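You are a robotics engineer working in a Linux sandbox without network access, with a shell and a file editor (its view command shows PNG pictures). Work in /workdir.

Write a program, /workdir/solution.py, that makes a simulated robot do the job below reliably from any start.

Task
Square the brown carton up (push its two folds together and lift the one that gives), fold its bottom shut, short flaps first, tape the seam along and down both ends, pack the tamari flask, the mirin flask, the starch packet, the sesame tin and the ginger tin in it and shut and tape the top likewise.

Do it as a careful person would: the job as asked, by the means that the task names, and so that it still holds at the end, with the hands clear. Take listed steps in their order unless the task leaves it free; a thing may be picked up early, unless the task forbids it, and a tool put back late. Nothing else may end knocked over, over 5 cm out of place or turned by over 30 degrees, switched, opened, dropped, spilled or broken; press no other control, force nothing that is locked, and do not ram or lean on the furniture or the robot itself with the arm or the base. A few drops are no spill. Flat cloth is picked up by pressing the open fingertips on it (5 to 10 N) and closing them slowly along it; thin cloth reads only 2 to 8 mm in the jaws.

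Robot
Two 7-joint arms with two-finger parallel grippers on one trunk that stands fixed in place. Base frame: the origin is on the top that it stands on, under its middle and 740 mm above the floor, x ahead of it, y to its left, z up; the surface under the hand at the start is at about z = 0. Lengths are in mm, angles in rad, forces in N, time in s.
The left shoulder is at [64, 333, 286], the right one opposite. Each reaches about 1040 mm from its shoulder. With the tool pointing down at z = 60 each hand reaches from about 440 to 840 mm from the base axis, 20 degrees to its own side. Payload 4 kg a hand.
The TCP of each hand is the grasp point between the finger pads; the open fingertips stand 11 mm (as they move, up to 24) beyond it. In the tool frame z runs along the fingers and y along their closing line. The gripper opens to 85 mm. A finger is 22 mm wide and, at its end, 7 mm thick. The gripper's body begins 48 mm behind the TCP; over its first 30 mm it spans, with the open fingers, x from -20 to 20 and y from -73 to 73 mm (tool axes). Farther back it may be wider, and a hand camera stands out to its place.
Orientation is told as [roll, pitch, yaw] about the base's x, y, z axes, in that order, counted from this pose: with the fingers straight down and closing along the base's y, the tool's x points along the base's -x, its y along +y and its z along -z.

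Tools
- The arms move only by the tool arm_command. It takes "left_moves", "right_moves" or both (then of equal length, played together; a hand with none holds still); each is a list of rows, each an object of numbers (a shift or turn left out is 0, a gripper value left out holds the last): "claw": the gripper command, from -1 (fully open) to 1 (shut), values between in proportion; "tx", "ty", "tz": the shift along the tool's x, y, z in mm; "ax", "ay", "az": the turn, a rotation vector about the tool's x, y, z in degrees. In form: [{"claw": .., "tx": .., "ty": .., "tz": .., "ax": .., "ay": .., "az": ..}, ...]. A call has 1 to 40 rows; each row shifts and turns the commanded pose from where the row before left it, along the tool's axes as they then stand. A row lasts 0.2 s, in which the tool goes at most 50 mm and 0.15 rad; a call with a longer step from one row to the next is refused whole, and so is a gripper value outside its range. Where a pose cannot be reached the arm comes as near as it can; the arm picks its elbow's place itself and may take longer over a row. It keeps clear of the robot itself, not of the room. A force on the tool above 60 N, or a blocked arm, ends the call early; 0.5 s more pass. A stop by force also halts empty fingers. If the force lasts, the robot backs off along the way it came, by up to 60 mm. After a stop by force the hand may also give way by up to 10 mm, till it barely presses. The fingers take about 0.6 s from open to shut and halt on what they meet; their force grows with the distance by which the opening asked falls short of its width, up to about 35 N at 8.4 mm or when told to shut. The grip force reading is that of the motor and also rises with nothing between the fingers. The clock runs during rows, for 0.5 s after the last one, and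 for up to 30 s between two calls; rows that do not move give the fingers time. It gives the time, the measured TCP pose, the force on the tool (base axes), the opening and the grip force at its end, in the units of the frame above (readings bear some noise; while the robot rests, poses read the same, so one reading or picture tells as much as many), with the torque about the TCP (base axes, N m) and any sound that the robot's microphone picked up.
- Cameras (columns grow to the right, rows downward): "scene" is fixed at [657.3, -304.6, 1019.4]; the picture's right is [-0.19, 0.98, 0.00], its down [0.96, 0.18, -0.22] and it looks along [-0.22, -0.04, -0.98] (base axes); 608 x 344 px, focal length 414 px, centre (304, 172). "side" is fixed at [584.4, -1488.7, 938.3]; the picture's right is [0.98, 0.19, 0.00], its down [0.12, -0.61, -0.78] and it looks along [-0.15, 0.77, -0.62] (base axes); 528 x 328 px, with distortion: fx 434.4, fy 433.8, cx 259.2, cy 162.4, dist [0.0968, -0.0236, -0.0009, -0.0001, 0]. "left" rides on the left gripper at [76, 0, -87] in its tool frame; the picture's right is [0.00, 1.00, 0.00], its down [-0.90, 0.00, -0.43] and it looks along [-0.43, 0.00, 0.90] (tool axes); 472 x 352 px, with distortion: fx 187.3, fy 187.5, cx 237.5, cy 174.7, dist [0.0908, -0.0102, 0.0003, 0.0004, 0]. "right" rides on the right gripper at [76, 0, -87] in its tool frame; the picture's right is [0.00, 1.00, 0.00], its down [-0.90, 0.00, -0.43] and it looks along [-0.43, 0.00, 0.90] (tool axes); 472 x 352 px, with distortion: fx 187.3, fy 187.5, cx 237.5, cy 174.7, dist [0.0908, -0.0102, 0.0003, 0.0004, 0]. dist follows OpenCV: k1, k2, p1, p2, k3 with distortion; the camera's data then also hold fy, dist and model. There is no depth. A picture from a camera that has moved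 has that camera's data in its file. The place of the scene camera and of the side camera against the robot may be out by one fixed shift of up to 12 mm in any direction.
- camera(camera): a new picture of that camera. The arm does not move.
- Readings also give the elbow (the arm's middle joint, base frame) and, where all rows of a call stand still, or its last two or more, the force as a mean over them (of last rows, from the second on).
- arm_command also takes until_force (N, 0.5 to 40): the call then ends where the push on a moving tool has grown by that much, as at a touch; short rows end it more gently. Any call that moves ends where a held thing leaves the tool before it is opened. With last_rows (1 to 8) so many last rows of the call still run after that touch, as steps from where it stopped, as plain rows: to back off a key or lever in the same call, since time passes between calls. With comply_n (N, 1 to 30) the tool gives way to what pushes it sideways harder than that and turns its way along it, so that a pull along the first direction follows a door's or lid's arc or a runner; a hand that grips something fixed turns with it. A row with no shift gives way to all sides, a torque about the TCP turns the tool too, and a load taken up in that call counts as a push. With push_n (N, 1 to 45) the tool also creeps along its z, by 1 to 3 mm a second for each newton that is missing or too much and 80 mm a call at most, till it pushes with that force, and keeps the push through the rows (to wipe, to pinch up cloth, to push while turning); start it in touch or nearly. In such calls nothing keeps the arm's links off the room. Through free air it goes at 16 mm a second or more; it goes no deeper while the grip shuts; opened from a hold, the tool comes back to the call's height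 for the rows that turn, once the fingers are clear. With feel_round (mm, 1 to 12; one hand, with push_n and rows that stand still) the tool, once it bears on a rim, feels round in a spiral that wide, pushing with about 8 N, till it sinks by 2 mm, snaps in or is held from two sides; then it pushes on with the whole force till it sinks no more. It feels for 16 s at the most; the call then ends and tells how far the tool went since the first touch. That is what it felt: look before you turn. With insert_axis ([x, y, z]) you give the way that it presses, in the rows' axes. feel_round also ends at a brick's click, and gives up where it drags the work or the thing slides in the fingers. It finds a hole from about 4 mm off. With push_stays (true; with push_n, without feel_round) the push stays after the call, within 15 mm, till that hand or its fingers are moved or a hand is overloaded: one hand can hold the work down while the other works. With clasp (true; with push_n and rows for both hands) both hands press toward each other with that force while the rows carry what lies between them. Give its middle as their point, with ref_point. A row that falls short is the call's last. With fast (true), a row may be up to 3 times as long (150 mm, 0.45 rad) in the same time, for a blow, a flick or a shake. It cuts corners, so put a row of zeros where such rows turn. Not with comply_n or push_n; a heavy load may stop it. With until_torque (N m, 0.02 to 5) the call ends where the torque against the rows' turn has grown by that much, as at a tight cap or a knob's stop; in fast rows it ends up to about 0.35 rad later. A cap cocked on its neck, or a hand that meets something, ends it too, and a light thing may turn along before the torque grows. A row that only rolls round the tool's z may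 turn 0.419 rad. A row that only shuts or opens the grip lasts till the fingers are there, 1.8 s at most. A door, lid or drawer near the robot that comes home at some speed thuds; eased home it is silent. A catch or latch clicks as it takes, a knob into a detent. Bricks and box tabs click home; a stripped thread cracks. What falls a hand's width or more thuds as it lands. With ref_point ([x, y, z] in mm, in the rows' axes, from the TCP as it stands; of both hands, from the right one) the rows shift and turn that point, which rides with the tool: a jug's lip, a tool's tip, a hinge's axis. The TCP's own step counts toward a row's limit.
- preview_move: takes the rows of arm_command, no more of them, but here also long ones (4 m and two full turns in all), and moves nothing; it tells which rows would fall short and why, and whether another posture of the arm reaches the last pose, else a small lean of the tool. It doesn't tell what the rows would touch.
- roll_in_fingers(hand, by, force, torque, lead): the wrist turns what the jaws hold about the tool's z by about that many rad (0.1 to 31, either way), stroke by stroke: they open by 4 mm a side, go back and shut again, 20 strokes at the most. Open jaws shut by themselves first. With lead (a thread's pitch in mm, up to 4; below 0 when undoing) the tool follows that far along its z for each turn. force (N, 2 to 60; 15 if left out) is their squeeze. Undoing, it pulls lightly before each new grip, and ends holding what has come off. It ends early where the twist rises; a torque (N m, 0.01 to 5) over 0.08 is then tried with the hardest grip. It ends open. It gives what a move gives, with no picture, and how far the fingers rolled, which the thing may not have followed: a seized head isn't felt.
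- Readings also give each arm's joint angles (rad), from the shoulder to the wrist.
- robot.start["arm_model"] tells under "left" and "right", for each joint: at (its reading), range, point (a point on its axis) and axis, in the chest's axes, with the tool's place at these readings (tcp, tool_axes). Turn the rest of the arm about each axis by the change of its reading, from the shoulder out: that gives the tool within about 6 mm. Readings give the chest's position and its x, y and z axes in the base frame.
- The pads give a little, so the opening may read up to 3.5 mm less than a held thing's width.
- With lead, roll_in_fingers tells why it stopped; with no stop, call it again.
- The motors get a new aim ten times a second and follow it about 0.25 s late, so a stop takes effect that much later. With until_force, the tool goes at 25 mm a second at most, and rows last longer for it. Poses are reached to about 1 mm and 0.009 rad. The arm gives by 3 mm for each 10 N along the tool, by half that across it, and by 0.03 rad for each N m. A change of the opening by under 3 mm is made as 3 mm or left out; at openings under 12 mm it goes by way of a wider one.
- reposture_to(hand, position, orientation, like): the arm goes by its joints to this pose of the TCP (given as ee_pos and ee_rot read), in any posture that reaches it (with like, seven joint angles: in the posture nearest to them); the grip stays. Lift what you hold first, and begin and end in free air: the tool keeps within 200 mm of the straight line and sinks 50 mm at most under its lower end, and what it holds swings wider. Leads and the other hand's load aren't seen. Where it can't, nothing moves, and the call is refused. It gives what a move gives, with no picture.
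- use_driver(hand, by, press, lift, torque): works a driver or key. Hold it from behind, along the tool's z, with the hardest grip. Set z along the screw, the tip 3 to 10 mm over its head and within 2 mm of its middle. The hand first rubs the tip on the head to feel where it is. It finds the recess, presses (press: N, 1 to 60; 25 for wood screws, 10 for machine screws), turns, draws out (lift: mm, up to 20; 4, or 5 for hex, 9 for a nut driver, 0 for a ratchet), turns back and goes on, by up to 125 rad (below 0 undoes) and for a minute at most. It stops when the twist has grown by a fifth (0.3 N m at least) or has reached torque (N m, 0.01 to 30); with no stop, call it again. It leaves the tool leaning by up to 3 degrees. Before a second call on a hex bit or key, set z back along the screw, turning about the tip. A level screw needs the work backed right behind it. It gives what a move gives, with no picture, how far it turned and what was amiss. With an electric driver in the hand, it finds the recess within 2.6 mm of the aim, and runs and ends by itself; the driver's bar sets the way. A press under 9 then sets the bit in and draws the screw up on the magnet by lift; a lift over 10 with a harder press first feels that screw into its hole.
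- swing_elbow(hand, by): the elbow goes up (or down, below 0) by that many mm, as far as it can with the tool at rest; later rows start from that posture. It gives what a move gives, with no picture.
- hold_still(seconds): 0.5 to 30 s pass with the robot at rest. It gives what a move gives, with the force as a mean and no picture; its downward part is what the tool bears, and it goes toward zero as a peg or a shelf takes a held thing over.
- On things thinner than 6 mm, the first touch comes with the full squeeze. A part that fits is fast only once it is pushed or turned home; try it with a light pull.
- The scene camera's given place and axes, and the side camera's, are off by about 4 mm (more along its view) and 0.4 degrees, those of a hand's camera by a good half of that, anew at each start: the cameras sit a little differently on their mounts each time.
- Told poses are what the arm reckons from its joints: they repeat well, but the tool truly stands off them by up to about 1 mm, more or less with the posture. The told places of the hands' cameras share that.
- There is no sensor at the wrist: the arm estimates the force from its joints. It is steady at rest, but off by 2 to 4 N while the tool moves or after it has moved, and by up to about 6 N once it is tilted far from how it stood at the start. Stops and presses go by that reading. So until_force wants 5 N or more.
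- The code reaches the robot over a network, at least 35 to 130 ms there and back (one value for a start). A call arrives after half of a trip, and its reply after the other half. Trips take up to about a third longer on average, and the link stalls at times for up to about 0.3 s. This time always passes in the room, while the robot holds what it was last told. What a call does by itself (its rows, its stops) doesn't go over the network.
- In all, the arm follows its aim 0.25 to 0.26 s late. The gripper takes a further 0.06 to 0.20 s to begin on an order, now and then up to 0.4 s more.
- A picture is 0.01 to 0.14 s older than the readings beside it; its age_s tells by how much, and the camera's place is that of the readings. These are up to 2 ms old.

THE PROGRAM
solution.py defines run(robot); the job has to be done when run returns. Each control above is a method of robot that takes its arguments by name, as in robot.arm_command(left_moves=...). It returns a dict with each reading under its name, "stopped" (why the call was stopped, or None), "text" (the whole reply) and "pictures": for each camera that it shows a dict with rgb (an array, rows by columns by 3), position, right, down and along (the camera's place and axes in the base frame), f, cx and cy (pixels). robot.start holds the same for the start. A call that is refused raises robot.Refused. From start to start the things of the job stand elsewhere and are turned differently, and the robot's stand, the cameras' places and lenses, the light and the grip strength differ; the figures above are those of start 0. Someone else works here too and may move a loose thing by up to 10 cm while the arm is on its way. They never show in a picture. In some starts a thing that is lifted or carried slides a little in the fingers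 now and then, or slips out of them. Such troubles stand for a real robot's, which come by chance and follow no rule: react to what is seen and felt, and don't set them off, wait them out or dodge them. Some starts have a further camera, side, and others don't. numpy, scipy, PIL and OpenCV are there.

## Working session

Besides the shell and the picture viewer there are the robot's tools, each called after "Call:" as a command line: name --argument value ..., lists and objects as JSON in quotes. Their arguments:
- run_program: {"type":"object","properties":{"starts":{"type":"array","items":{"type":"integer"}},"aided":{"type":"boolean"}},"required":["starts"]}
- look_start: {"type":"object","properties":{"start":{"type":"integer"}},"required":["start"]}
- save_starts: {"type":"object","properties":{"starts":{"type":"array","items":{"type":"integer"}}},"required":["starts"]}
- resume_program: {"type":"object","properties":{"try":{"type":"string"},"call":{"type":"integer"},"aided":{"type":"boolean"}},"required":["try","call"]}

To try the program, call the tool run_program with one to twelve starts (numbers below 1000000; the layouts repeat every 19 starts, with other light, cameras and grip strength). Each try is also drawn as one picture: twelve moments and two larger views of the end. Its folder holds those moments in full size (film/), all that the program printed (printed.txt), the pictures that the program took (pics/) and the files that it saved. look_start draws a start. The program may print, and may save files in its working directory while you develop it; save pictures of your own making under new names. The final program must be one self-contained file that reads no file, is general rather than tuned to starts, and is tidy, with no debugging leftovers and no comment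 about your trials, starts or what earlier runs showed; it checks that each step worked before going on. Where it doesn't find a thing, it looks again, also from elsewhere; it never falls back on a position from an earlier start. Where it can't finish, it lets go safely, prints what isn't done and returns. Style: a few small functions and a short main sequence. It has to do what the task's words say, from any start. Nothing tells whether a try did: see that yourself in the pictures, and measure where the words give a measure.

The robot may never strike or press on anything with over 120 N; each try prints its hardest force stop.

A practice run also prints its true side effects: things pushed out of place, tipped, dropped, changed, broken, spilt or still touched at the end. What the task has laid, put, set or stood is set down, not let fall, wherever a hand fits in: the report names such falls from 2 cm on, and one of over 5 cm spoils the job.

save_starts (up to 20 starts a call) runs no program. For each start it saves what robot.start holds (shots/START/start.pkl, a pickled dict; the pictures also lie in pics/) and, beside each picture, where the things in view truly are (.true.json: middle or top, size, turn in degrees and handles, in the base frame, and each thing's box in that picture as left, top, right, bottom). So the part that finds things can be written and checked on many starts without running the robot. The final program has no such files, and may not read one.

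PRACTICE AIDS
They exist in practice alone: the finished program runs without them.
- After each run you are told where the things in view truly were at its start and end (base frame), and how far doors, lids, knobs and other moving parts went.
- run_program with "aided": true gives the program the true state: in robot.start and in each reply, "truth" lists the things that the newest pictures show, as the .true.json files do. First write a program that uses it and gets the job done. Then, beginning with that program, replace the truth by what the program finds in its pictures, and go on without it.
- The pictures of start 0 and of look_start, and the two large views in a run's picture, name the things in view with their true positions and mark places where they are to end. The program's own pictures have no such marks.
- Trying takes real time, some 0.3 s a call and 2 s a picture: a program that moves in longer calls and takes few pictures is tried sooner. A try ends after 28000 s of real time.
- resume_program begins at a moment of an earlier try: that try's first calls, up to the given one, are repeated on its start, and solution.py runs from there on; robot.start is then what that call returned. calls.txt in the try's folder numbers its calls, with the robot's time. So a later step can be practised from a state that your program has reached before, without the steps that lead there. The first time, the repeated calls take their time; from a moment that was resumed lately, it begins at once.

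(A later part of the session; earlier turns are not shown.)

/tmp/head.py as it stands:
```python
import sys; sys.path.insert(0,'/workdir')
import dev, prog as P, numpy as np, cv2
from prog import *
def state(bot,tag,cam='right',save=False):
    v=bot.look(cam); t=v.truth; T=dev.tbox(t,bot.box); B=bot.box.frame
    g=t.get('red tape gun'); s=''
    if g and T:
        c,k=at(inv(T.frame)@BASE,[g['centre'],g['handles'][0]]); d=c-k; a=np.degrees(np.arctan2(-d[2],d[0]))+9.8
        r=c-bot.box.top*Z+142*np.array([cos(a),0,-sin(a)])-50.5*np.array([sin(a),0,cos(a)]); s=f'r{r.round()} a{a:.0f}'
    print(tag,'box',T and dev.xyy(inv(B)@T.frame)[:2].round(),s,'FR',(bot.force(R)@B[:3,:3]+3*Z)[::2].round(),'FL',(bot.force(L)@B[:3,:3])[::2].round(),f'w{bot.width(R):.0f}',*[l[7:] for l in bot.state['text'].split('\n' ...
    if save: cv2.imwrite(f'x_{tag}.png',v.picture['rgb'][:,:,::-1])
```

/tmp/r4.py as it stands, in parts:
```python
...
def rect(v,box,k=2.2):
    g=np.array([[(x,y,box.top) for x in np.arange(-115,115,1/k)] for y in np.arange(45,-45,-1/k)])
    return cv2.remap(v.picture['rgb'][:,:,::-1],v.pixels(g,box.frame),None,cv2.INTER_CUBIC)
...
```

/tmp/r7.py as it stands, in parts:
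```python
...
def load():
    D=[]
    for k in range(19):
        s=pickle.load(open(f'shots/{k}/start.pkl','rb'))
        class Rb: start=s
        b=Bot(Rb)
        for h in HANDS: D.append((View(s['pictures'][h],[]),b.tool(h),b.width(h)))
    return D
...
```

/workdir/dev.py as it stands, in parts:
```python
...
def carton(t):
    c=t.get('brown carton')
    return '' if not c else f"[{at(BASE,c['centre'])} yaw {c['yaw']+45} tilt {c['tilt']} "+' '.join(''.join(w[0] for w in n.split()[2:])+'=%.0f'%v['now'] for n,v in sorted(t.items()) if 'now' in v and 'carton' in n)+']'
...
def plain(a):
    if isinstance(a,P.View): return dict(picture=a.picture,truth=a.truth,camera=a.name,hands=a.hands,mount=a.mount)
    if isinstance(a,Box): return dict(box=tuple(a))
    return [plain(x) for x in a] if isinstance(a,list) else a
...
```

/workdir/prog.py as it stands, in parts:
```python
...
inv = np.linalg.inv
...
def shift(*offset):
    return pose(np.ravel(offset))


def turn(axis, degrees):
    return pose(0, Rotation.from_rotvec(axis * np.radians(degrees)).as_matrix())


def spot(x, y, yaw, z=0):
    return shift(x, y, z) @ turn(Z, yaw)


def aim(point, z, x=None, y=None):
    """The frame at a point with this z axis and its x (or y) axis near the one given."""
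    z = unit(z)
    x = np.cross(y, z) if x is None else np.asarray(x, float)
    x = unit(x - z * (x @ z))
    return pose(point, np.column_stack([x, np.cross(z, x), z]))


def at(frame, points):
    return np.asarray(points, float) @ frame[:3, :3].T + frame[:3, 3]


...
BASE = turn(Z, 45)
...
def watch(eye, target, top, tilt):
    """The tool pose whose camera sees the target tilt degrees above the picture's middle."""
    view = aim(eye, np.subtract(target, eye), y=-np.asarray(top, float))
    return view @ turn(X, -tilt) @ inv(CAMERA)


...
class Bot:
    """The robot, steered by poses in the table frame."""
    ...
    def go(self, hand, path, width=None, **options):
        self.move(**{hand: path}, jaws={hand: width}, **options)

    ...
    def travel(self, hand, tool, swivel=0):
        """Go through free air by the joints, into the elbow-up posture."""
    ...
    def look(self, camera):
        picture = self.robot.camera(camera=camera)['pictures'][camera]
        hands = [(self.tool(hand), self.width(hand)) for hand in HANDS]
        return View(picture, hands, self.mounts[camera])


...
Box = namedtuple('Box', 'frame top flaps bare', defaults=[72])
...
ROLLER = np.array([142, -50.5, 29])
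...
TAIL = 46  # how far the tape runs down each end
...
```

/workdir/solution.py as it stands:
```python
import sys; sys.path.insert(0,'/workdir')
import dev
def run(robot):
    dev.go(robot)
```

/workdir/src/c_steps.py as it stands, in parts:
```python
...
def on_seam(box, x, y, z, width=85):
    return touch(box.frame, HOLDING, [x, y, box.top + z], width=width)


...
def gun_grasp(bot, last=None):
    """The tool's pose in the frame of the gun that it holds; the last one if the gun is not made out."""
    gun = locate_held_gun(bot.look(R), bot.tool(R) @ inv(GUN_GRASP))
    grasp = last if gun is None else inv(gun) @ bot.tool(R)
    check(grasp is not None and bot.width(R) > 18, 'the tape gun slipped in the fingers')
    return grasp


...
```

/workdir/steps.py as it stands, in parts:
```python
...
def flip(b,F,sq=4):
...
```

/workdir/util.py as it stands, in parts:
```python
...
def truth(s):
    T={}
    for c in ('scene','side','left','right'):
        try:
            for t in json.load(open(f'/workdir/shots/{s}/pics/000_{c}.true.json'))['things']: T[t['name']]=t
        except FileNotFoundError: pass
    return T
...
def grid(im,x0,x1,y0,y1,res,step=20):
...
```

View /workdir/runs/091_start392/film.png

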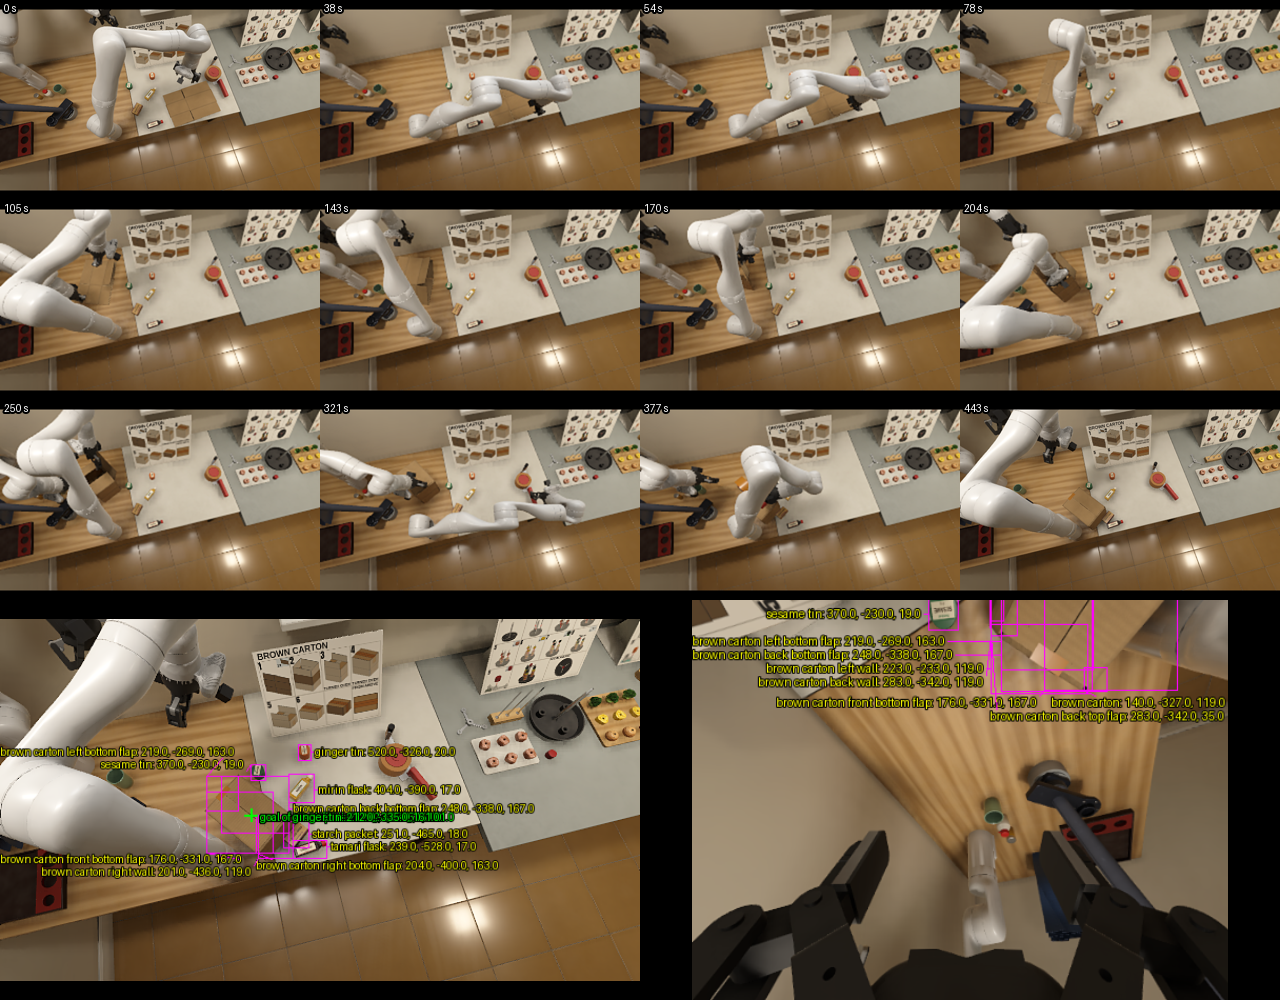

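```bash
cd /workdir; grep -E "run_tape|stow_gun" runs/091_start393/log.txt | cut -c1-150 | head -20; echo; grep -c "" runs/091_start392/calls.txt; sed -n '150,168p' runs/091_start392/calls.txt | cut -c1-200; echo;  grep -n "" runs/091_start394/log.txt | sed -n '/#36[0-9] /,$p' | cut -d: -f2- | cut -c1-190 | head -30
```

```text
#126 327s run_tape:1067 R[184. 246. 429.] e1 F[-1.1 -1.3 -5. ] w22.1 
#128 330s run_tape:1069 R[180. 253. 324.] e1 F[-0.5 -0.9 -7.1] w22.1 
#129 332s run_tape:1070 R[192. 233. 325.] e3 F[-3.7  3.3 -6.1] w22.3 heard: rip 
#130 338s run_tape:1071 R[217. 190. 380.] e6 F[-3.   1.5 11.1] w22.1 heard: rip, rip, rip 
#131 339s run_tape:1072 L[138. 118. 252.] e1 F[-0.3 -0.6 -0.8] w85.2 heard: rip 
#133 343s run_tape:1074 R[297.  52. 354.] e5 F[-0.3  1.  11. ] w23.2 heard: rip, rip 
#135 347s run_tape:1076 R[374. -69. 297.] e2 F[-1.4 -1.7  3.7] w23.2 heard: rip, rip, rip 
#136 350s run_tape:1077 L[226. 176. 182.] e7 F[-0.8  2.5 17.1] w85.6 
#137 353s run_tape:1078 R[ 397. -107.  294.] e1 F[-2.  -1.6 -6.3] w22.1 heard: rip 
#138 355s run_tape:1080 R[ 387. -102.  283.] e1 F[ 0.5 -2.5 -5.7] w22.1 
#139 357s run_tape:1082 R[383. -96. 283.] e0 F[ 1.3 -4.1 -4.7] w22.1 
#140 359s run_tape:1083 R[382. -93. 251.] e0 F[ 1.  -5.1 -2.2] w22.3 heard: rip 
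#141 362s run_tape:1085 R[348. -40. 303.] e2 F[ 0.6 -6.4 -4.9] w22.3 heard: snap 
#142 365s run_tape:1086 R[383. -98. 402.] e1 F[-1.8 -2.2 -6.3] w22.3 
#143 367s run_tape:1088 L[191. 155. 332.] e0 F[-0.8 -0.6 -0.5] w85.2 
#144 368s stow_gun:1042 R[520.  40. 300.] e0 F[-0.3 -1.7 -4.8] w22.3 
#145 370s stow_gun:1043 R[818. -74. 196.] e1 F[-1.3  1.4 -4.1] w22.1 
#147 373s stow_gun:1045 R[967. -77.  52.] e2 F[-1.4  1.  -5.9] w22.1 
#148 376s stow_gun:1046 R[968. -77.  26.] e4 F[-1.2  1.8 -1.1] w22.1 
#149 378s stow_gun:1048 R[968. -77.  24.] e3 F[-0.5  1.3 -0.6] w54.8 

188
150 376.7 s arm_command
151 379.5 s arm_command
152 382.3 s arm_command
153 384.1 s arm_command
154 386.2 s arm_command
155 388.4 s arm_command
156 391.6 s arm_command
157 395.0 s arm_command
158 396.4 s arm_command
159 397.9 s arm_command
160 400.9 s arm_command
161 400.9 s camera
162 402.6 s arm_command
163 404.3 s arm_command
164 406.5 s arm_command
165 407.9 s arm_command
166 416.7 s reposture_to
167 417.5 s arm_command
168 427.2 s reposture_to

#360 969s fetch_gun:1013 R[341. 101. 369.] e0 F[ 0.4  0.1 -1. ] w85.2 
#361 979s close_in:648 R[ 967. -118.  143.] e0 F[-0.6  1.   0.5] w85.2 
   #362 close_in:649 locate q0.43 tape gun [949.5 -27.7  90. ] False 
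#363 981s fetch_gun:1016 R[ 966. -120.   72.] e1 F[-0.4  2.2  0.6] w55.2 
#364 984s fetch_gun:1017 R[967. -83.  25.] e1 F[-1.3  1.5  0.3] w55.2 
#365 985s fetch_gun:1018 R[966. -83.  25.] e0 F[-1.5  1.6  0.2] w22.1 
#366 986s fetch_gun:1022 R[966. -83.  45.] e1 F[-0.7  1.4 -5.8] w22.1 
#367 988s fetch_gun:1023 R[816. -75. 196.] e1 F[ 0.1  1.1 -4. ] w22.1 
   #368 gun_grasp:1029 locate_held_gun q0.67 [-53.9 -17.   23.3] a40.4 [-57.  -17.   25.2] a39.1
#369 990s run_tape:1067 R[656.   3. 272.] e0 F[ 1.1  0.9 -0.1] w0.0 stopped in row 5 (right hand): the held thing left the tool; the commanded pose is now the measured one
TROUBLE run_tape:1067 stopped in row 5 (right hand): the held thing left the tool; the commanded pose is now the measured one
#370 992s back_off:689 L[275.  91. 123.] e2 F[-0.4  0.4  6.6] w78.0 
#371 994s back_off:693 L[221. 101. 278.] e3 F[-0.7  1.3  1.4] w77.5 
#372 995s back_off:689 R[657.   3. 271.] e0 F[ 1.   0.6 -0.2] w12.0 
#373 997s back_off:693 R[609. -30. 425.] e0 F[-0.1  0.4  1.3] w12.0 
#374 998s find_box:673 R[608. -30. 425.] e1 F[-0.2  0.9  1.5] w84.7 
#375 1006s find_box:673 R[341. 101. 368.] e0 F[-0.2  1.3  0.3] w84.7 
#376 1008s find_box:673 L[221. 101. 278.] e3 F[-0.7  2.1  1.9] w85.2 
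#377 1017s find_box:673 L[177. 254. 369.] e0 F[0.6 0.1 1. ] w85.2 
   #379 find_box:673 locate_box q0.59 [250.5 142.8 118.6] [90 90 46 48] err [ 1.4 -1.8  0.6] [ 3.  2. -3.  0.] [[186.  108.2  50. ] yaw 118.0 tilt 90 btf=48 bw=91 ftf=49 lbf=90 ltf=88 lw=89 
#380 1027s press_long_flaps:963 L[195.  87. 223.] e0 F[-0.   0.8  1. ] w85.2 
#381 1028s press_long_flaps:964 L[275.  90. 183.] e0 F[ 0.1 -0.3  3. ] w85.2 
#382 1031s press_long_flaps:965 L[276.  88. 114.] e6 F[ 2.  -1.1 11.3] w85.7 
#383 1032s find_box:673 R[341. 101. 368.] e0 F[-0.5  1.2  0.3] w84.7 
   #385 find_box:673 locate_box q0.58 [249.6 144.1 118.4] [90 90 84 82] err [ 1.8 -0.9  0.4] [ 0.  0. -6. -1.] [[186.  108.2  50. ] yaw 118.0 tilt 90 bbf=90 btf=83 bw=91 fbf=90 ftf=90 lbf=90
#386 1033s survey:625 R[341. 101. 368.] e0 F[-0.4  1.5  0.3] w84.7 
#387 1043s survey:630 R[ 925. -122.  358.] e0 F[-0.6  0.8 -0.2] w84.7 
#389 1044s survey:630 R[905. -57. 287.] e0 F[-0.4  1.3 -0.2] w84.7 
   #390 survey:633 locate q-0.43 tape gun None False 
#391 1046s survey:630 R[908.  -1. 361.] e0 F[ 0.6 -0.1  0. ] w84.7 
```

```bash
cd /workdir; sed -n '/#75 /,/#115 /p' runs/091_start392/log.txt | cut -c1-220; python3 - <<'E'
import cv2,pickle,glob,numpy as np
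ims=[]
for n in (142,147,149):
    d=pickle.load(open(glob.glob(f'/workdir/runs/091_start392/see/{n}_*')[0],'rb')); ims.append(d['args'][0]['picture']['rgb'][:,:,::-1])
    import sys; sys.path.insert(0,'/workdir'); import dev
    print(n,dev.carton(d['args'][0]['truth']))
cv2.imwrite('/workdir/v/a.png',np.hstack(ims))
E
```

```text
   #75 find_box:673 locate_box q0.60 [248.1 142.6 120.2] [ -4   0   0 -28] err [-1.   1.5  0.2] [-4. -0.  1. -1.] [[186.7 107.5 119. ] yaw -60.0 tilt 90 bbf=-27 bw=90 fbf=-1 lbf=-0 ltf=-1 lw=90 rbf=0 rtf=0 rw=90]
#76 200s fold_short_flaps:915 L[178. 254. 369.] e1 F[-0.7 -1.6 -0.3] w0.0 R[341. 101. 369.] e0 F[-0.9 -0.8 -0.4] w0.0 
#77 204s fold_short_flaps:916 R[314.  30. 284.] e0 F[-0.1 -0.8 -0.7] w0.0 
#78 207s fold_short_flaps:917 L[182. 255. 284.] e0 F[-0.6  0.2  0.7] w0.0 
#79 210s fold_short_flaps:918 L[217. 197. 192.] e1 F[-1.1  2.4  5.7] w0.0 R[277.  95. 194.] e1 F[ 0.6 -2.8  2.2] w0.0 
#80 214s fold_short_flaps:919 L[218. 194. 154.] e1 F[ 0.8 -0.4  4.2] w0.0 R[276.  98. 156.] e1 F[0.1 1.4 0. ] w0.0 
#81 216s fold_short_flaps:920 L[217. 196. 291.] e1 F[-0.4 -0.1 -0.5] w0.0 R[277.  95. 294.] e1 F[ 0.1 -1.6 -0.8] w0.0 
#82 218s find_box:673 R[277.  95. 293.] e1 F[ 0.3 -1.4 -1.5] w84.9 
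#83 221s find_box:673 R[341. 101. 369.] e0 F[-0.6 -0.1 -0.2] w84.9 
#84 223s find_box:673 L[217. 196. 291.] e1 F[-0.5 -0.1 -0.6] w85.2 
#85 225s find_box:673 L[177. 255. 369.] e0 F[ 0.6 -1.1 -1.3] w85.2 
   #87 find_box:673 locate_box q0.58 [248.6 141.5 119. ] [ 74  74   0 -28] err [-2.2  1.7 -1. ] [ 1.  3.  1. -1.] [[185.3 108.9 119. ] yaw -60.0 tilt 90 bbf=-27 bw=92 fbf=-1 lbf=73 ltf=-1 lw=88 rbf=71 rtf=0 rw=88]
#88 228s fold_long_flaps:943 L[178. 254. 369.] e0 F[ 0.6 -1.1 -1.2] w0.0 R[341. 101. 369.] e0 F[-0.8 -0.   0. ] w84.9 
#89 237s fold_long_flaps:944 L[176.  72. 294.] e0 F[ 0.2  3.3 -0.7] w0.0 
#90 239s fold_long_flaps:945 L[168.  68. 252.] e0 F[0.4 2.5 1.6] w0.0 
#91 250s fold_long_flaps:947 R[283. 160. 282.] e0 F[-0.6 -1.1 -0.8] w84.9 
#92 252s fold_long_flaps:948 R[283. 162. 155.] e5 F[ 0.8  0.5 12.6] w85.2 
#93 259s fold_long_flaps:950 L[229. 101. 195.] e5 F[2.2 2.5 8. ] w0.0 
#94 261s fold_long_flaps:952 R[282. 160. 281.] e0 F[-1.6 -0.7 -1.1] w84.9 
#95 263s fold_long_flaps:953 R[371. 238. 266.] e1 F[-0.4 -0.6 -0.6] w0.0 
#96 268s fold_long_flaps:955 R[265. 179. 194.] e4 F[-0.1 -2.7  9. ] w0.0 
#97 270s fold_long_flaps:957 L[272.  87. 190.] e1 F[-3.5  1.4  3.7] w66.0 
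#98 271s fold_long_flaps:957 L[273.  87. 188.] e5 F[-5.2  2.1 11.6] w66.3 
#99 273s fold_long_flaps:958 R[282. 189. 304.] e1 F[-0.6 -0.3 -0.5] w0.0 
#100 274s find_box:673 R[283. 189. 304.] e0 F[-0.6 -0.  -0.6] w84.9 
#101 284s find_box:673 R[341. 101. 369.] e0 F[-1.1 -0.8 -1. ] w84.9 
   #103 find_box:673 locate_box q0.52 [247.8 137.9 120.6] [90 90 90 90] err [-2.2 -2.4  0.6] [ 0.  0. -0. -0.] [[181.7 103.9 119. ] yaw -60.0 tilt 90 bbf=90 btf=2 bw=91 fbf=90 lbf=90 lw=89 rbf=90 rtf=0 rw=89]
#104 286s survey:625 R[341. 101. 369.] e1 F[-1.1 -0.9 -0.8] w84.9 
#105 295s survey:630 R[ 924. -122.  359.] e0 F[0.1 0.4 0.2] w84.9 
#107 297s survey:630 R[905. -58. 288.] e0 F[-0.2 -0.6 -1.2] w84.9 
   #108 survey:633 locate q0.46 tape gun [1039.4   16.9   92.8] False 
#109 298s slide_gun:991 R[906. -58. 288.] e0 F[-0.1 -1.8 -1.3] w84.9 
#110 304s close_in:648 R[1035.   52.  200.] e0 F[ 1.5 -0.2 -1.9] w84.9 
   #111 close_in:649 locate q0.66 tape gun [1038.5   14.5   92.5] err [-0.4 -1.2 -0.5] 
#112 305s slide_gun:996 R[1044.   53.   90.] e3 F[0.6 0.7 0.5] w70.1 
#113 307s slide_gun:997 R[1045.   53.   72.] e10 F[-2.5 -0.9  9.9] w71.3 
#114 311s slide_gun:998 R[962.  15.  72.] e11 F[3.5 0.9 7.8] w71.6 
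#115 313s slide_gun:999 R[958.  13. 202.] e0 F[-0.3 -0.6 -0.9] w85.2 
142 [[183.1 103.9 119. ] yaw -60.0 tilt 90 bbf=88 bw=91 fbf=88 lbf=90 lw=89 rbf=90 rtf=0 rw=89]
147 [[213.5  56.6 119. ] yaw -60.0 tilt 90 bbf=90 bw=90 fbf=90 ftf=1 lbf=90 ltf=-1 lw=90 rbf=90]
149 [[253.9 -10.6 119. ] yaw -59.0 tilt 90 bbf=90 bw=90 fbf=90 lbf=90 ltf=-1 lw=90 rbf=90 rw=90]
```

View /workdir/v/a.png

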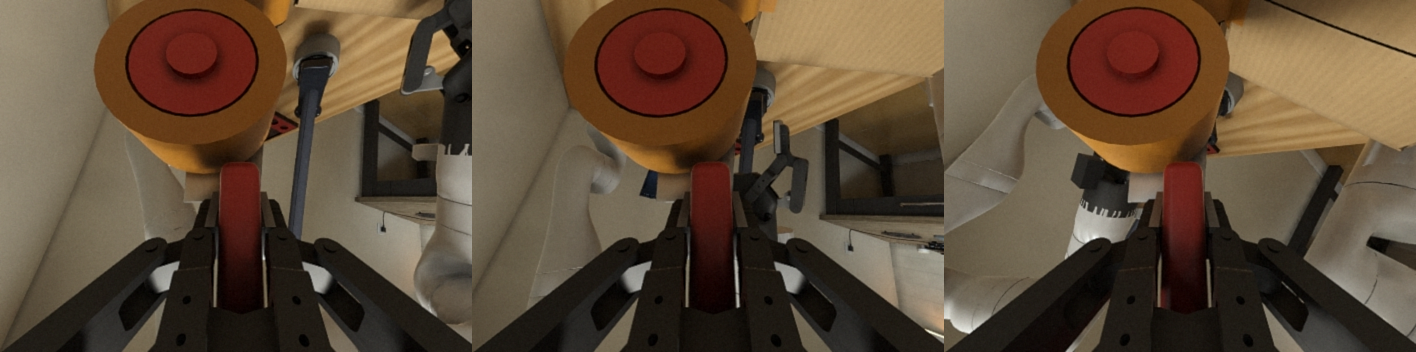

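```bash
cd /workdir; cat /tmp/head.py - > solution.py <<'E'
def main(robot):
    bot=Bot(robot); bot.box=box=Box(spot(247.8,137.9,120.6),169,(90,)*4); bot.carrying='tape gun'
    bot.goal[L]=on_seam(Box(spot(248.6,141.5,119),169,0),-55,0,-5,65)
    def gun(x, z, slope): return box.frame @ shift(x, 0, box.top + z) @ turn(Y, slope) @ aim(0, -Y, x=X) @ shift(-ROLLER)
    def roll(*stations, step=5, **options):
        path = []
        for a, b in zip(stations, stations[1:]):
            count = int(max(np.hypot(b[0] - a[0], b[1] - a[1]) / step, abs(b[2] - a[2]) / 2)) + 1
            path += [gun(*station) @ grasp for station in np.linspace(a, b, count + 1)[1:]]
        bot.go(R, path, **options)
    grasp=gun_grasp(bot); state(bot,'s')
    roll((125, 60, 80), (127, 30, 82), (127, -TAIL, 82), step=20); state(bot,'a')
    roll((127, -TAIL, 82), (102, -TAIL, 82), step=3, wait=2); state(bot,'b',save=True)
    S=[(102, -TAIL, 82),(102,-26,82), (102, -6, 82), (101, 4, 82), (97, 10, 82), (92,10,82),(86, 10, 82), (80, 5, 82), (60, 4, 80)]
    for i,(a,b) in enumerate(zip(S,S[1:])):
        roll(a,b); state(bot,f'c{i}',save=True); v=bot.look('left'); cv2.imwrite(f'y_{i}.png',v.picture['rgb'][:,:,::-1])
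def run(robot): dev.RUN.append('091_start392'); dev.go(robot,main)
E
```

```text
(no output)
```

Call:
resume_program --try "091_start392" --call 141 --aided true

```text
start 392: the program ran to its end; ended at 373 s after 30 calls; force stops 0; side effects: carton back bottom is still touched; carton front bottom is still touched; tape gun is still touched; picture: runs/092_start392/film.png
truly, at the start (base frame, mm): tamari flask middle [239.0, -528.0, 17.0], turned -40.0 degrees; brown carton inside top [413.0, -651.0, 74.0], turned -39.0 degrees; mirin flask middle [404.0, -390.0, 17.0], turned -5.0 degrees; starch packet middle [260.0, -373.0, 18.0], turned -174.0 degrees; sesame tin middle [370.0, -230.0, 19.0], turned 25.0 degrees; ginger tin middle [520.0, -326.0, 20.0], turned 39.0 degrees; brown carton left top flap middle [466.0, -537.0, 8.0], turned to 0.0 degrees (shut 90.0, open 0.0); brown carton front top flap middle [492.0, -553.0, 2.0], turned to 0.0 degrees (shut 90.0, open 0.0); brown carton left wall middle [416.0, -600.0, 8.0], turned to 2.0 degrees (shut 90.0, open 0.0); brown carton back top flap middle [601.0, -641.0, 11.0], turned to 0.0 degrees (shut 90.0, open 0.0); brown carton back wall middle [548.0, -706.0, 11.0], turned to 178.0 degrees (shut 90.0, open 0.0); brown carton left bottom flap middle [366.0, -662.0, 8.0], turned to 0.0 degrees (shut 90.0, open 0.0); brown carton front bottom flap middle [387.0, -684.0, 2.0], turned to 0.0 degrees (shut 90.0, open 0.0); brown carton back bottom flap middle [496.0, -772.0, 11.0], turned to 0.0 degrees (shut 90.0, open 0.0); red tape gun middle [744.0, -723.0, 29.0], turned 48.0 degrees; carton leaflet middle [731.0, -270.0, 133.0], turned -46.0 degrees
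truly, at the end (base frame, mm): brown carton middle [201.0, -62.0, 119.0], turned -106.0 degrees; tamari flask middle [239.0, -528.0, 17.0], turned -40.0 degrees; brown carton inside top [270.0, -81.0, 161.0], turned -106.0 degrees; mirin flask middle [404.0, -390.0, 17.0], turned -5.0 degrees; starch packet middle [260.0, -373.0, 18.0], turned -174.0 degrees; sesame tin middle [370.0, -230.0, 19.0], turned 25.0 degrees; ginger tin middle [520.0, -326.0, 20.0], turned 39.0 degrees; brown carton right bottom flap middle [253.0, -145.0, 163.0], turned to 90.0 degrees (shut 90.0, open 0.0); brown carton front bottom flap middle [236.0, -71.0, 167.0], turned to 90.3 degrees (shut 90.0, open 0.0); brown carton back bottom flap middle [305.0, -91.0, 167.0], turned to 90.2 degrees (shut 90.0, open 0.0); red tape gun middle [291.0, 7.0, 329.0], turned 74.0 degrees; brown carton right wall middle [243.0, -179.0, 119.0], turned to 90.1 degrees (shut 90.0, open 0.0); brown carton back wall middle [340.0, -100.0, 119.0], turned to 89.9 degrees (shut 90.0, open 0.0); brown carton left bottom flap middle [289.0, -17.0, 163.0], turned to 90.0 degrees (shut 90.0, open 0.0); brown carton right top flap middle [243.0, -179.0, 39.0], turned to 0.4 degrees (shut 90.0, open 0.0); brown carton left wall middle [298.0, 17.0, 119.0], turned to 90.1 degrees (shut 90.0, open 0.0)
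truly, parts that move: brown carton left top flap turns from 90 (shut) to 0 (open) degrees: 0 at the start, -1.3 to 0 on the way, -1 at the end; brown carton front top flap turns from 90 (shut) to 0 (open) degrees: 0 at the start, 0 to 5 on the way, 0.7 at the end; brown carton left wall turns from 90 (shut) to 0 (open) degrees: 2 at the start, 2 to 134.6 on the way, 90.1 at the end; brown carton back top flap turns from 90 (shut) to 0 (open) degrees: 0 at the start, -6.1 to 2.2 on the way, 1.8 at the end; brown carton back wall turns from 90 (shut) to 0 (open) degrees: 178 at the start, 45.4 to 178 on the way, 89.9 at the end; brown carton left bottom flap turns from 90 (shut) to 0 (open) degrees: 0 at the start, 0 to 131.4 on the way, 90 at the end; brown carton front bottom flap turns from 90 (shut) to 0 (open) degrees: 0 at the start, -3 to 90.3 on the way, 90.3 at the end; brown carton back bottom flap turns from 90 (shut) to 0 (open) degrees: 0 at the start, -60.2 to 90.3 on the way, 90.2 at the end
s box [2. 1.] r[123.   5.  58.] a80 FR [-0. -1.] FL [2. 6.] w22
a box [2. 1.] r[126.   4. -46.] a81 FR [-0. -1.] FL [2. 6.] w22
b box [-3.  1.] r[118.   6. -45.] a79 FR [ 6. -1.] FL [-0.  4.] w22 rip
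c0 box [-4.  1.] r[117.   6. -26.] a79 FR [ 4. -2.] FL [-0.  5.] w22 rip
c1 box [-4.  1.] r[117.   6.  -6.] a79 FR [ 3. -1.] FL [1. 5.] w22 rip
c2 box [-4.  1.] r[112.   6.   4.] a80 FR [2. 1.] FL [0. 5.] w22
c3 box [-4.  1.] r[108.   6.   9.] a80 FR [ 3. -0.] FL [1. 4.] w22
c4 box [-4.  1.] r[105.   7.  11.] a80 FR [3. 3.] FL [1. 4.] w22 rip
c5 box [-4.  1.] r[93.  6. 13.] a81 FR [1. 6.] FL [-0.  2.] w22
c6 box [-4.  1.] r[89.  6. 10.] a80 FR [ 2. 11.] FL [1. 2.] w22
c7 box [-4.  2.] r[70.  4. 11.] a78 FR [ 1. 15.] FL [1. 2.] w22 rip
done
```

View /workdir/runs/091_start394/film.png

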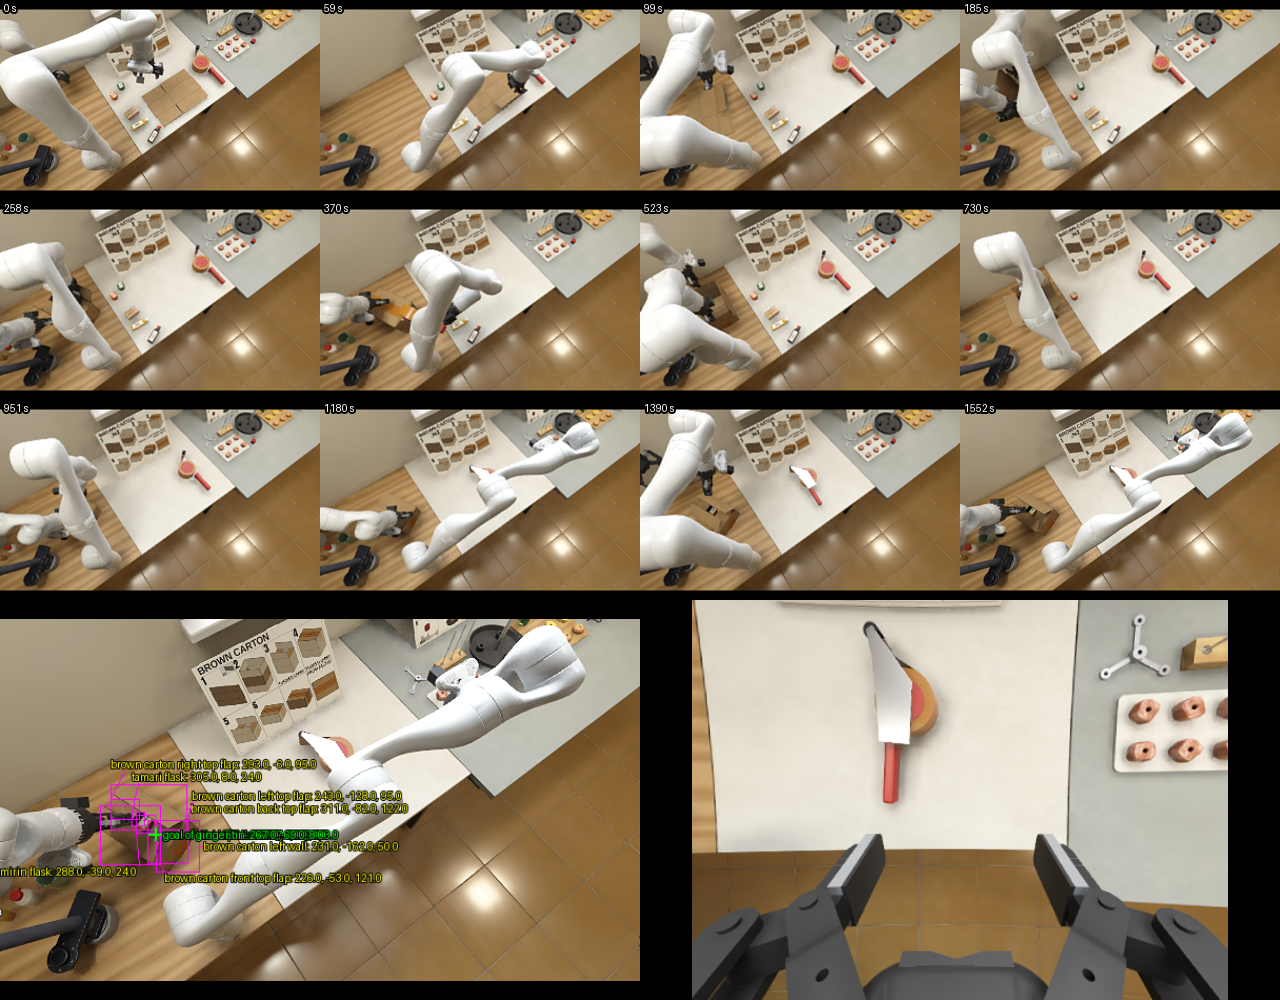

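```bash
cd /workdir; grep -l "held thing left" runs/*/printed.txt | tr '\n' ' '; echo; for f in $(grep -l "held thing left" runs/*/log.txt); do grep -H "held thing left" $f | grep -v TROUBLE | grep -v "raise_flap\|slide_gun" | cut -c6-150; done | tail -50
```

```text
runs/037_start3/printed.txt runs/044_start3/printed.txt runs/054_start11/printed.txt runs/063_start11/printed.txt runs/063_start3/printed.txt runs/067_start115/printed.txt runs/067_start120/printed.txt runs/067_start122/printed.txt runs/067_start123/printed.txt runs/067_start127/printed.txt runs/067_start129/printed.txt runs/069_start120/printed.txt runs/070_start129/printed.txt runs/075_start192/printed.txt runs/075_start195/printed.txt runs/075_start197/printed.txt runs/075_start203/printed.txt runs/075_start206/printed.txt runs/078_start213/printed.txt runs/078_start217/printed.txt runs/078_start220/printed.txt runs/078_start221/printed.txt runs/078_start223/printed.txt runs/078_start224/printed.txt runs/078_start226/printed.txt runs/081_start230/printed.txt runs/081_start231/printed.txt runs/081_start236/printed.txt runs/081_start237/printed.txt runs/083_start242/printed.txt runs/083_start245/printed.txt runs/083_start246/printed.txt runs/091_start391/printed.txt runs/091_start392/printed.txt runs/091_start394/printed.txt 
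067_start123/log.txt:#105 268s run_tape:966 L[199. 160. 264.] e0 F[ 3.   2.4 -2.2] w85.2 stopped in row 3 (left hand): the held thing left the to
069_start120/log.txt:#19 31s  R[790.  66.  36.] e0 F[ 1.9 -0.2  0.9] w68.1 stopped in row 3 (right hand): the held thing left the tool; the comma
070_start129/log.txt:#12 29s  R[ 939. -115.   21.] e0 F[-1.3 -1.5  2.2] w76.9 stopped in row 1 (right hand): the held thing left the tool; the co
075_start192/log.txt:#398 982s run_tape:987 R[192. 237. 256.] e0 F[-2.1  0.1 -4.3] w22.0 heard: rip stopped in row 11 (left hand): the held thing
075_start195/log.txt:#116 283s run_tape:1002 L[197. 170. 265.] e0 F[ 1.1  0.3 -0.2] w85.2 stopped in row 3 (left hand): the held thing left the t
075_start195/log.txt:#171 403s run_tape:1002 L[205. 160. 266.] e0 F[ 0.8  1.8 -0.4] w85.2 stopped in row 3 (left hand): the held thing left the t
075_start195/log.txt:#226 524s run_tape:1002 L[208. 156. 266.] e0 F[1.7 1.3 1.6] w85.2 stopped in row 3 (left hand): the held thing left the tool
075_start195/log.txt:#281 647s run_tape:1002 L[212. 151. 266.] e0 F[ 2.5  2.5 -0.4] w85.2 stopped in row 3 (left hand): the held thing left the t
075_start206/log.txt:#115 278s run_tape:1002 L[201. 169. 265.] e0 F[-0.7 -0.6 -2.6] w84.8 stopped in row 3 (left hand): the held thing left the t
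075_start206/log.txt:#159 372s run_tape:989 L[231. 111. 223.] e0 F[ 0.5 -1.1 -2.3] w84.8 stopped in row 3 (left hand): the held thing left the to
075_start206/log.txt:#171 398s run_tape:1002 L[196. 177. 266.] e0 F[-0.2 -2.2 -3. ] w84.8 stopped in row 3 (left hand): the held thing left the t
075_start206/log.txt:#226 516s run_tape:1002 L[203. 172. 266.] e0 F[-0.3 -0.4 -2.8] w85.2 stopped in row 3 (left hand): the held thing left the t
078_start213/log.txt:#219 560s pick:1149 R[651. 104. 185.] e0 F[ 1.3  0.9 -1.3] w0.0 stopped in row 4 (right hand): the held thing left the tool;
078_start217/log.txt:#186 517s pick:1149 R[ 612. -212.  195.] e0 F[-2.5  0.7  1.4] w0.0 stopped in row 4 (right hand): the held thing left the to
078_start220/log.txt:#291 726s put:1160 R[447. 125. 248.] e0 F[ 0.3  0.  -1.3] w0.0 heard: thud stopped (right hand): the held thing left the too
081_start230/log.txt:#419 1058s stow_gun:987 R[817. -75. 196.] e0 F[ 2.3 -0.4  2.9] w0.0 heard: thud stopped in row 8 (right hand): the held thin
081_start237/log.txt:#112 273s stow_gun:989 R[933. -98.  88.] e0 F[-1.1  0.6  0.2] w0.0 stopped in row 4 (right hand): the held thing left the to
091_start392/log.txt:#124 329s fetch_gun:1023 R[816. -75. 197.] e0 F[ 0.4 -0.6 -1. ] w0.0 heard: thud stopped in row 5 (right hand): the held thi
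091_start392/log.txt:#162 403s stow_gun:1045 R[922. -78.  98.] e0 F[ 1.  -0.3 -0.1] w0.0 heard: thud stopped in row 4 (right hand): the held thin
091_start394/log.txt:#369 990s run_tape:1067 R[656.   3. 272.] e0 F[ 1.1  0.9 -0.1] w0.0 stopped in row 5 (right hand): the held thing left the t
```

```bash
cd /workdir; cat util.py | head -40; python3 - <<'E'
import cv2,pickle,glob,numpy as np,sys
sys.path.insert(0,'/workdir'); import dev
from prog import *
for f in sorted(glob.glob('runs/091_start394/see/*_locate.pkl')):
    d=pickle.load(open(f,'rb'))
    if int(f.split('/')[-1][:3])>385 and int(f.split('/')[-1][:3])<415:
        for v in d['args'][0]:
            g=v['truth'].get('red tape gun'); print(f[-15:],at(BASE,v['picture']['position']).round(), g and {k:g[k] for k in g if k!='box'})
E
ls runs/083_start242/pics | tail -5; grep -c . runs/083_start242/calls.txt
```

```text
import pickle, json, cv2, numpy as np
def start(s): return pickle.load(open(f'/workdir/shots/{s}/start.pkl','rb'))
def truth(s):
    T={}
    for c in ('scene','side','left','right'):
        try:
            for t in json.load(open(f'/workdir/shots/{s}/pics/000_{c}.true.json'))['things']: T[t['name']]=t
        except FileNotFoundError: pass
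    return T
def project(p,P):
    P=np.asarray(P,float)-np.asarray(p['position'])
    z=P@np.asarray(p['along']); z=np.where(z<1,np.nan,z)
    x=P@np.asarray(p['right'])/z; y=P@np.asarray(p['down'])/z
    if 'dist' in p:
        k1,k2,p1,p2,k3=p['dist']; r=x*x+y*y
        bad=r>4
        g=1+k1*r+k2*r*r+k3*r**3
        x,y=x*g+2*p1*x*y+p2*(r+2*x*x), y*g+p1*(r+2*y*y)+2*p2*x*y
        x=np.where(bad,np.nan,x)
    return np.stack([p['f']*x+p['cx'],p.get('fy',p['f'])*y+p['cy']],-1)
def ortho(p,x0,x1,y0,y1,z=0,res=2):
    xs=np.arange(x1,x0,-res); ys=np.arange(y1,y0,-res)
    X,Y=np.meshgrid(xs,ys,indexing='ij')
    uv=np.nan_to_num(project(p,np.stack([X,Y,np.full_like(X,z)],-1)),nan=-10).astype(np.float32)
    return cv2.remap(p['rgb'],uv[...,0],uv[...,1],cv2.INTER_CUBIC)
def loadpic(path):
    p=json.load(open(path.replace('.png','.json'))); p['rgb']=cv2.imread(path)[:,:,::-1].copy(); return p
def rect(p,T,x0,x1,y0,y1,res=1,z=0):
    """plane z of frame T, x to the right, y up"""
    xs=np.arange(x0,x1,res); ys=np.arange(y1,y0,-res)
    Xg,Yg=np.meshgrid(xs,ys)
    P=np.stack([Xg,Yg,np.full_like(Xg,z,dtype=float)],-1)@T[:3,:3].T+T[:3,3]
    uv=np.nan_to_num(project(p,P),nan=-10).astype(np.float32)
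    return cv2.remap(p['rgb'],uv[...,0],uv[...,1],cv2.INTER_CUBIC)[:,:,::-1].copy()
def grid(im,x0,x1,y0,y1,res,step=20):
    o=im.copy()
    for x in np.arange(np.ceil(x0/step)*step,x1,step):
        c=int(round((x-x0)/res)); cv2.line(o,(c,0),(c,im.shape[0]),(0,255,0),1)
    for y in np.arange(np.ceil(y0/step)*step,y1,step):
        r=int(round((y1-y)/res)); cv2.line(o,(0,r),(im.shape[1],r),(0,255,0),1)
/390_locate.pkl [912. -81. 465.] None
/390_locate.pkl [911.  -5. 390.] None
/394_locate.pkl [895.  56. 460.] None
/394_locate.pkl [ 917. -115.  408.] None
/398_locate.pkl [ 450. -101.  470.] None
/398_locate.pkl [610. -11. 469.] None
/402_locate.pkl [ 690. -131.  469.] None
/402_locate.pkl [850. -40. 470.] None
/410_locate.pkl [912. -81. 465.] None
/410_locate.pkl [911.  -7. 389.] None
/410_locate.pkl [895.  55. 460.] None
/410_locate.pkl [ 917. -113.  408.] None
509_right.png
511_right.json
511_right.png
513_right.json
513_right.png
471
```

```bash
cd /workdir; cat /tmp/head.py - > solution.py <<'E'
import pickle
def main(robot):
    bot=Bot(robot); out=[]
    for eye,t in (((700,-60,330),(700,20,0)),((640,-100,260),(700,20,0)),((760,20,260),(700,20,0)),((700,40,220),(700,40,0))):
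        bot.travel(R,watch(eye,t,Y,12)); v=bot.look(R); out.append(dev.plain(v)); print(v.truth.get('red tape gun'))
    pickle.dump(out,open('flip.pkl','wb'))
def run(robot): dev.RUN.append('091_start394'); dev.go(robot,main)
E
```

```text
(no output)
```

Call:
resume_program --try "091_start394" --call 386 --aided true

```text
start 394: the program ran to its end; ended at 1054 s after 8 calls; force stops 0; side effects: carton back top is still touched; carton front top is still touched; picture: runs/093_start394/film.png
truly, at the start (base frame, mm): tamari flask middle [235.0, -528.0, 17.0], turned -21.0 degrees; brown carton inside top [409.0, -588.0, 74.0], turned -45.0 degrees; mirin flask middle [280.0, -434.0, 17.0], turned -49.0 degrees; starch packet middle [335.0, -376.0, 18.0], turned -40.0 degrees; sesame tin middle [494.0, -271.0, 19.0], turned 35.0 degrees; ginger tin middle [422.0, -245.0, 20.0], turned 58.0 degrees; brown carton left top flap middle [474.0, -480.0, 8.0], turned to 0.0 degrees (shut 90.0, open 0.0); brown carton left wall middle [418.0, -537.0, 8.0], turned to 2.0 degrees (shut 90.0, open 0.0); brown carton front top flap middle [498.0, -499.0, 2.0], turned to 0.0 degrees (shut 90.0, open 0.0); brown carton left bottom flap middle [361.0, -593.0, 8.0], turned to 0.0 degrees (shut 90.0, open 0.0); brown carton front bottom flap middle [380.0, -617.0, 2.0], turned to 0.0 degrees (shut 90.0, open 0.0); brown carton back top flap middle [597.0, -598.0, 11.0], turned to 0.0 degrees (shut 90.0, open 0.0); brown carton back wall middle [538.0, -657.0, 11.0], turned to 178.0 degrees (shut 90.0, open 0.0); brown carton back bottom flap middle [479.0, -716.0, 11.0], turned to 0.0 degrees (shut 90.0, open 0.0); brown carton right top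 flap middle [616.0, -622.0, 4.0], turned to -0.0 degrees (shut 90.0, open 0.0); brown carton right wall middle [559.0, -678.0, 4.0], turned to 2.0 degrees (shut 90.0, open 0.0)
truly, at the end (base frame, mm): tamari flask middle [309.0, 3.0, 24.0], turned 164.0 degrees; brown carton inside top [277.0, -76.0, 8.0], turned 73.0 degrees; mirin flask middle [294.0, -45.0, 23.0], turned 164.0 degrees; starch packet middle [268.0, -148.0, 25.0], turned 163.0 degrees; sesame tin middle [238.0, -79.0, 24.0], turned 102.0 degrees; ginger tin middle [309.0, -93.0, 24.0], turned 136.0 degrees; brown carton left top flap middle [258.0, -138.0, 94.0], turned to 89.7 degrees (shut 90.0, open 0.0); brown carton front top flap middle [243.0, -66.0, 98.0], turned to 90.0 degrees (shut 90.0, open 0.0); brown carton back top flap middle [313.0, -85.0, 102.0], turned to 82.9 degrees (shut 90.0, open 0.0); brown carton left wall middle [248.0, -173.0, 50.0], turned to 88.9 degrees (shut 90.0, open 0.0); brown carton left bottom flap middle [258.0, -138.0, 5.0], turned to 89.7 degrees (shut 90.0, open 0.0); brown carton back wall middle [347.0, -95.0, 50.0], turned to 91.1 degrees (shut 90.0, open 0.0); brown carton right top flap middle [297.0, -12.0, 94.0], turned to 89.7 degrees (shut 90.0, open 0.0); brown carton front bottom flap middle [243.0, -66.0, 2.0], turned to 90.0 degrees (shut 90.0, open 0.0); brown carton back bottom flap middle [313.0, -84.0, 2.0], turned to 90.0 degrees (shut 90.0, open 0.0); red tape gun middle [562.0, -565.0, 27.0], turned 40.0 degrees
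truly, parts that move: brown carton left top flap turns from 90 (shut) to 0 (open) degrees: 0 at the start, -1.3 to 129.6 on the way, 89.7 at the end; brown carton left wall turns from 90 (shut) to 0 (open) degrees: 2 at the start, 2 to 134 on the way, 88.9 at the end; brown carton front top flap turns from 90 (shut) to 0 (open) degrees: 0 at the start, -53.9 to 91.4 on the way, 90 at the end; brown carton left bottom flap turns from 90 (shut) to 0 (open) degrees: 0 at the start, 0 to 130.9 on the way, 89.7 at the end; brown carton front bottom flap turns from 90 (shut) to 0 (open) degrees: 0 at the start, -3 to 90.4 on the way, 90 at the end; brown carton back top flap turns from 90 (shut) to 0 (open) degrees: 0 at the start, -52 to 90.3 on the way, 82.9 at the end; brown carton back wall turns from 90 (shut) to 0 (open) degrees: 178 at the start, 46 to 178 on the way, 91.1 at the end; brown carton back bottom flap turns from 90 (shut) to 0 (open) degrees: 0 at the start, -58.7 to 90.3 on the way, 90 at the end
None
None
{'name': 'red tape gun', 'centre': [562.0, -565.0, 27.0], 'size': [307.0, 125.0, 58.0], 'yaw': 40.0, 'tilt': 176, 'foot_top_z': [-13.0, 68.0], 'handles': [[480.0, -612.0, 21.0]]}
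{'name': 'red tape gun', 'centre': [562.0, -565.0, 27.0], 'size': [307.0, 125.0, 58.0], 'yaw': 40.0, 'tilt': 176, 'foot_top_z': [-13.0, 68.0], 'handles': [[480.0, -612.0, 21.0]]}
done
```

```bash
cd /workdir; python3 - <<'E'
import cv2,pickle,glob,numpy as np,sys
sys.path.insert(0,'/workdir'); import dev,util
from prog import *
V=pickle.load(open('runs/093_start394/flip.pkl','rb'))
c=at(BASE,[562,-565,27]); k=at(BASE,[480,-612,21]); print(c,k)
F=spot(c[0],c[1],85)
print(at(inv(F),k))
ims=[]
for v in V[2:]:
    ims.append(util.grid(util.rect(v['picture'],inv(BASE)@F,-170,170,-90,90,res=.5,z=55),-170,170,-90,90,.5,20) if 0 else util.rect(v['picture'],inv(BASE)@F,-170,170,-90,90,res=.5,z=55))
top=np.hstack(ims); bot=np.hstack([v['picture']['rgb'][:,:,::-1] for v in V[1:]])[:,:top.shape[1]]
for im in (top,):
    for o in (0,680):
        for x in range(-160,161,20): cv2.line(im,(o+int((x+170)*2),0),(o+int((x+170)*2),6 if x else 16),(0,0,255),1)
        for y in range(-80,81,20): cv2.line(im,(o,int((90-y)*2)),(o+(6 if y else 16),int((90-y)*2)),(0,0,255),1)
cv2.imwrite('v/a.png',np.vstack([top,bot]))
E
```

```text
[796.9  -2.1  27. ] [772.2 -93.3  21. ]
[-93.   16.7  21. ]
```

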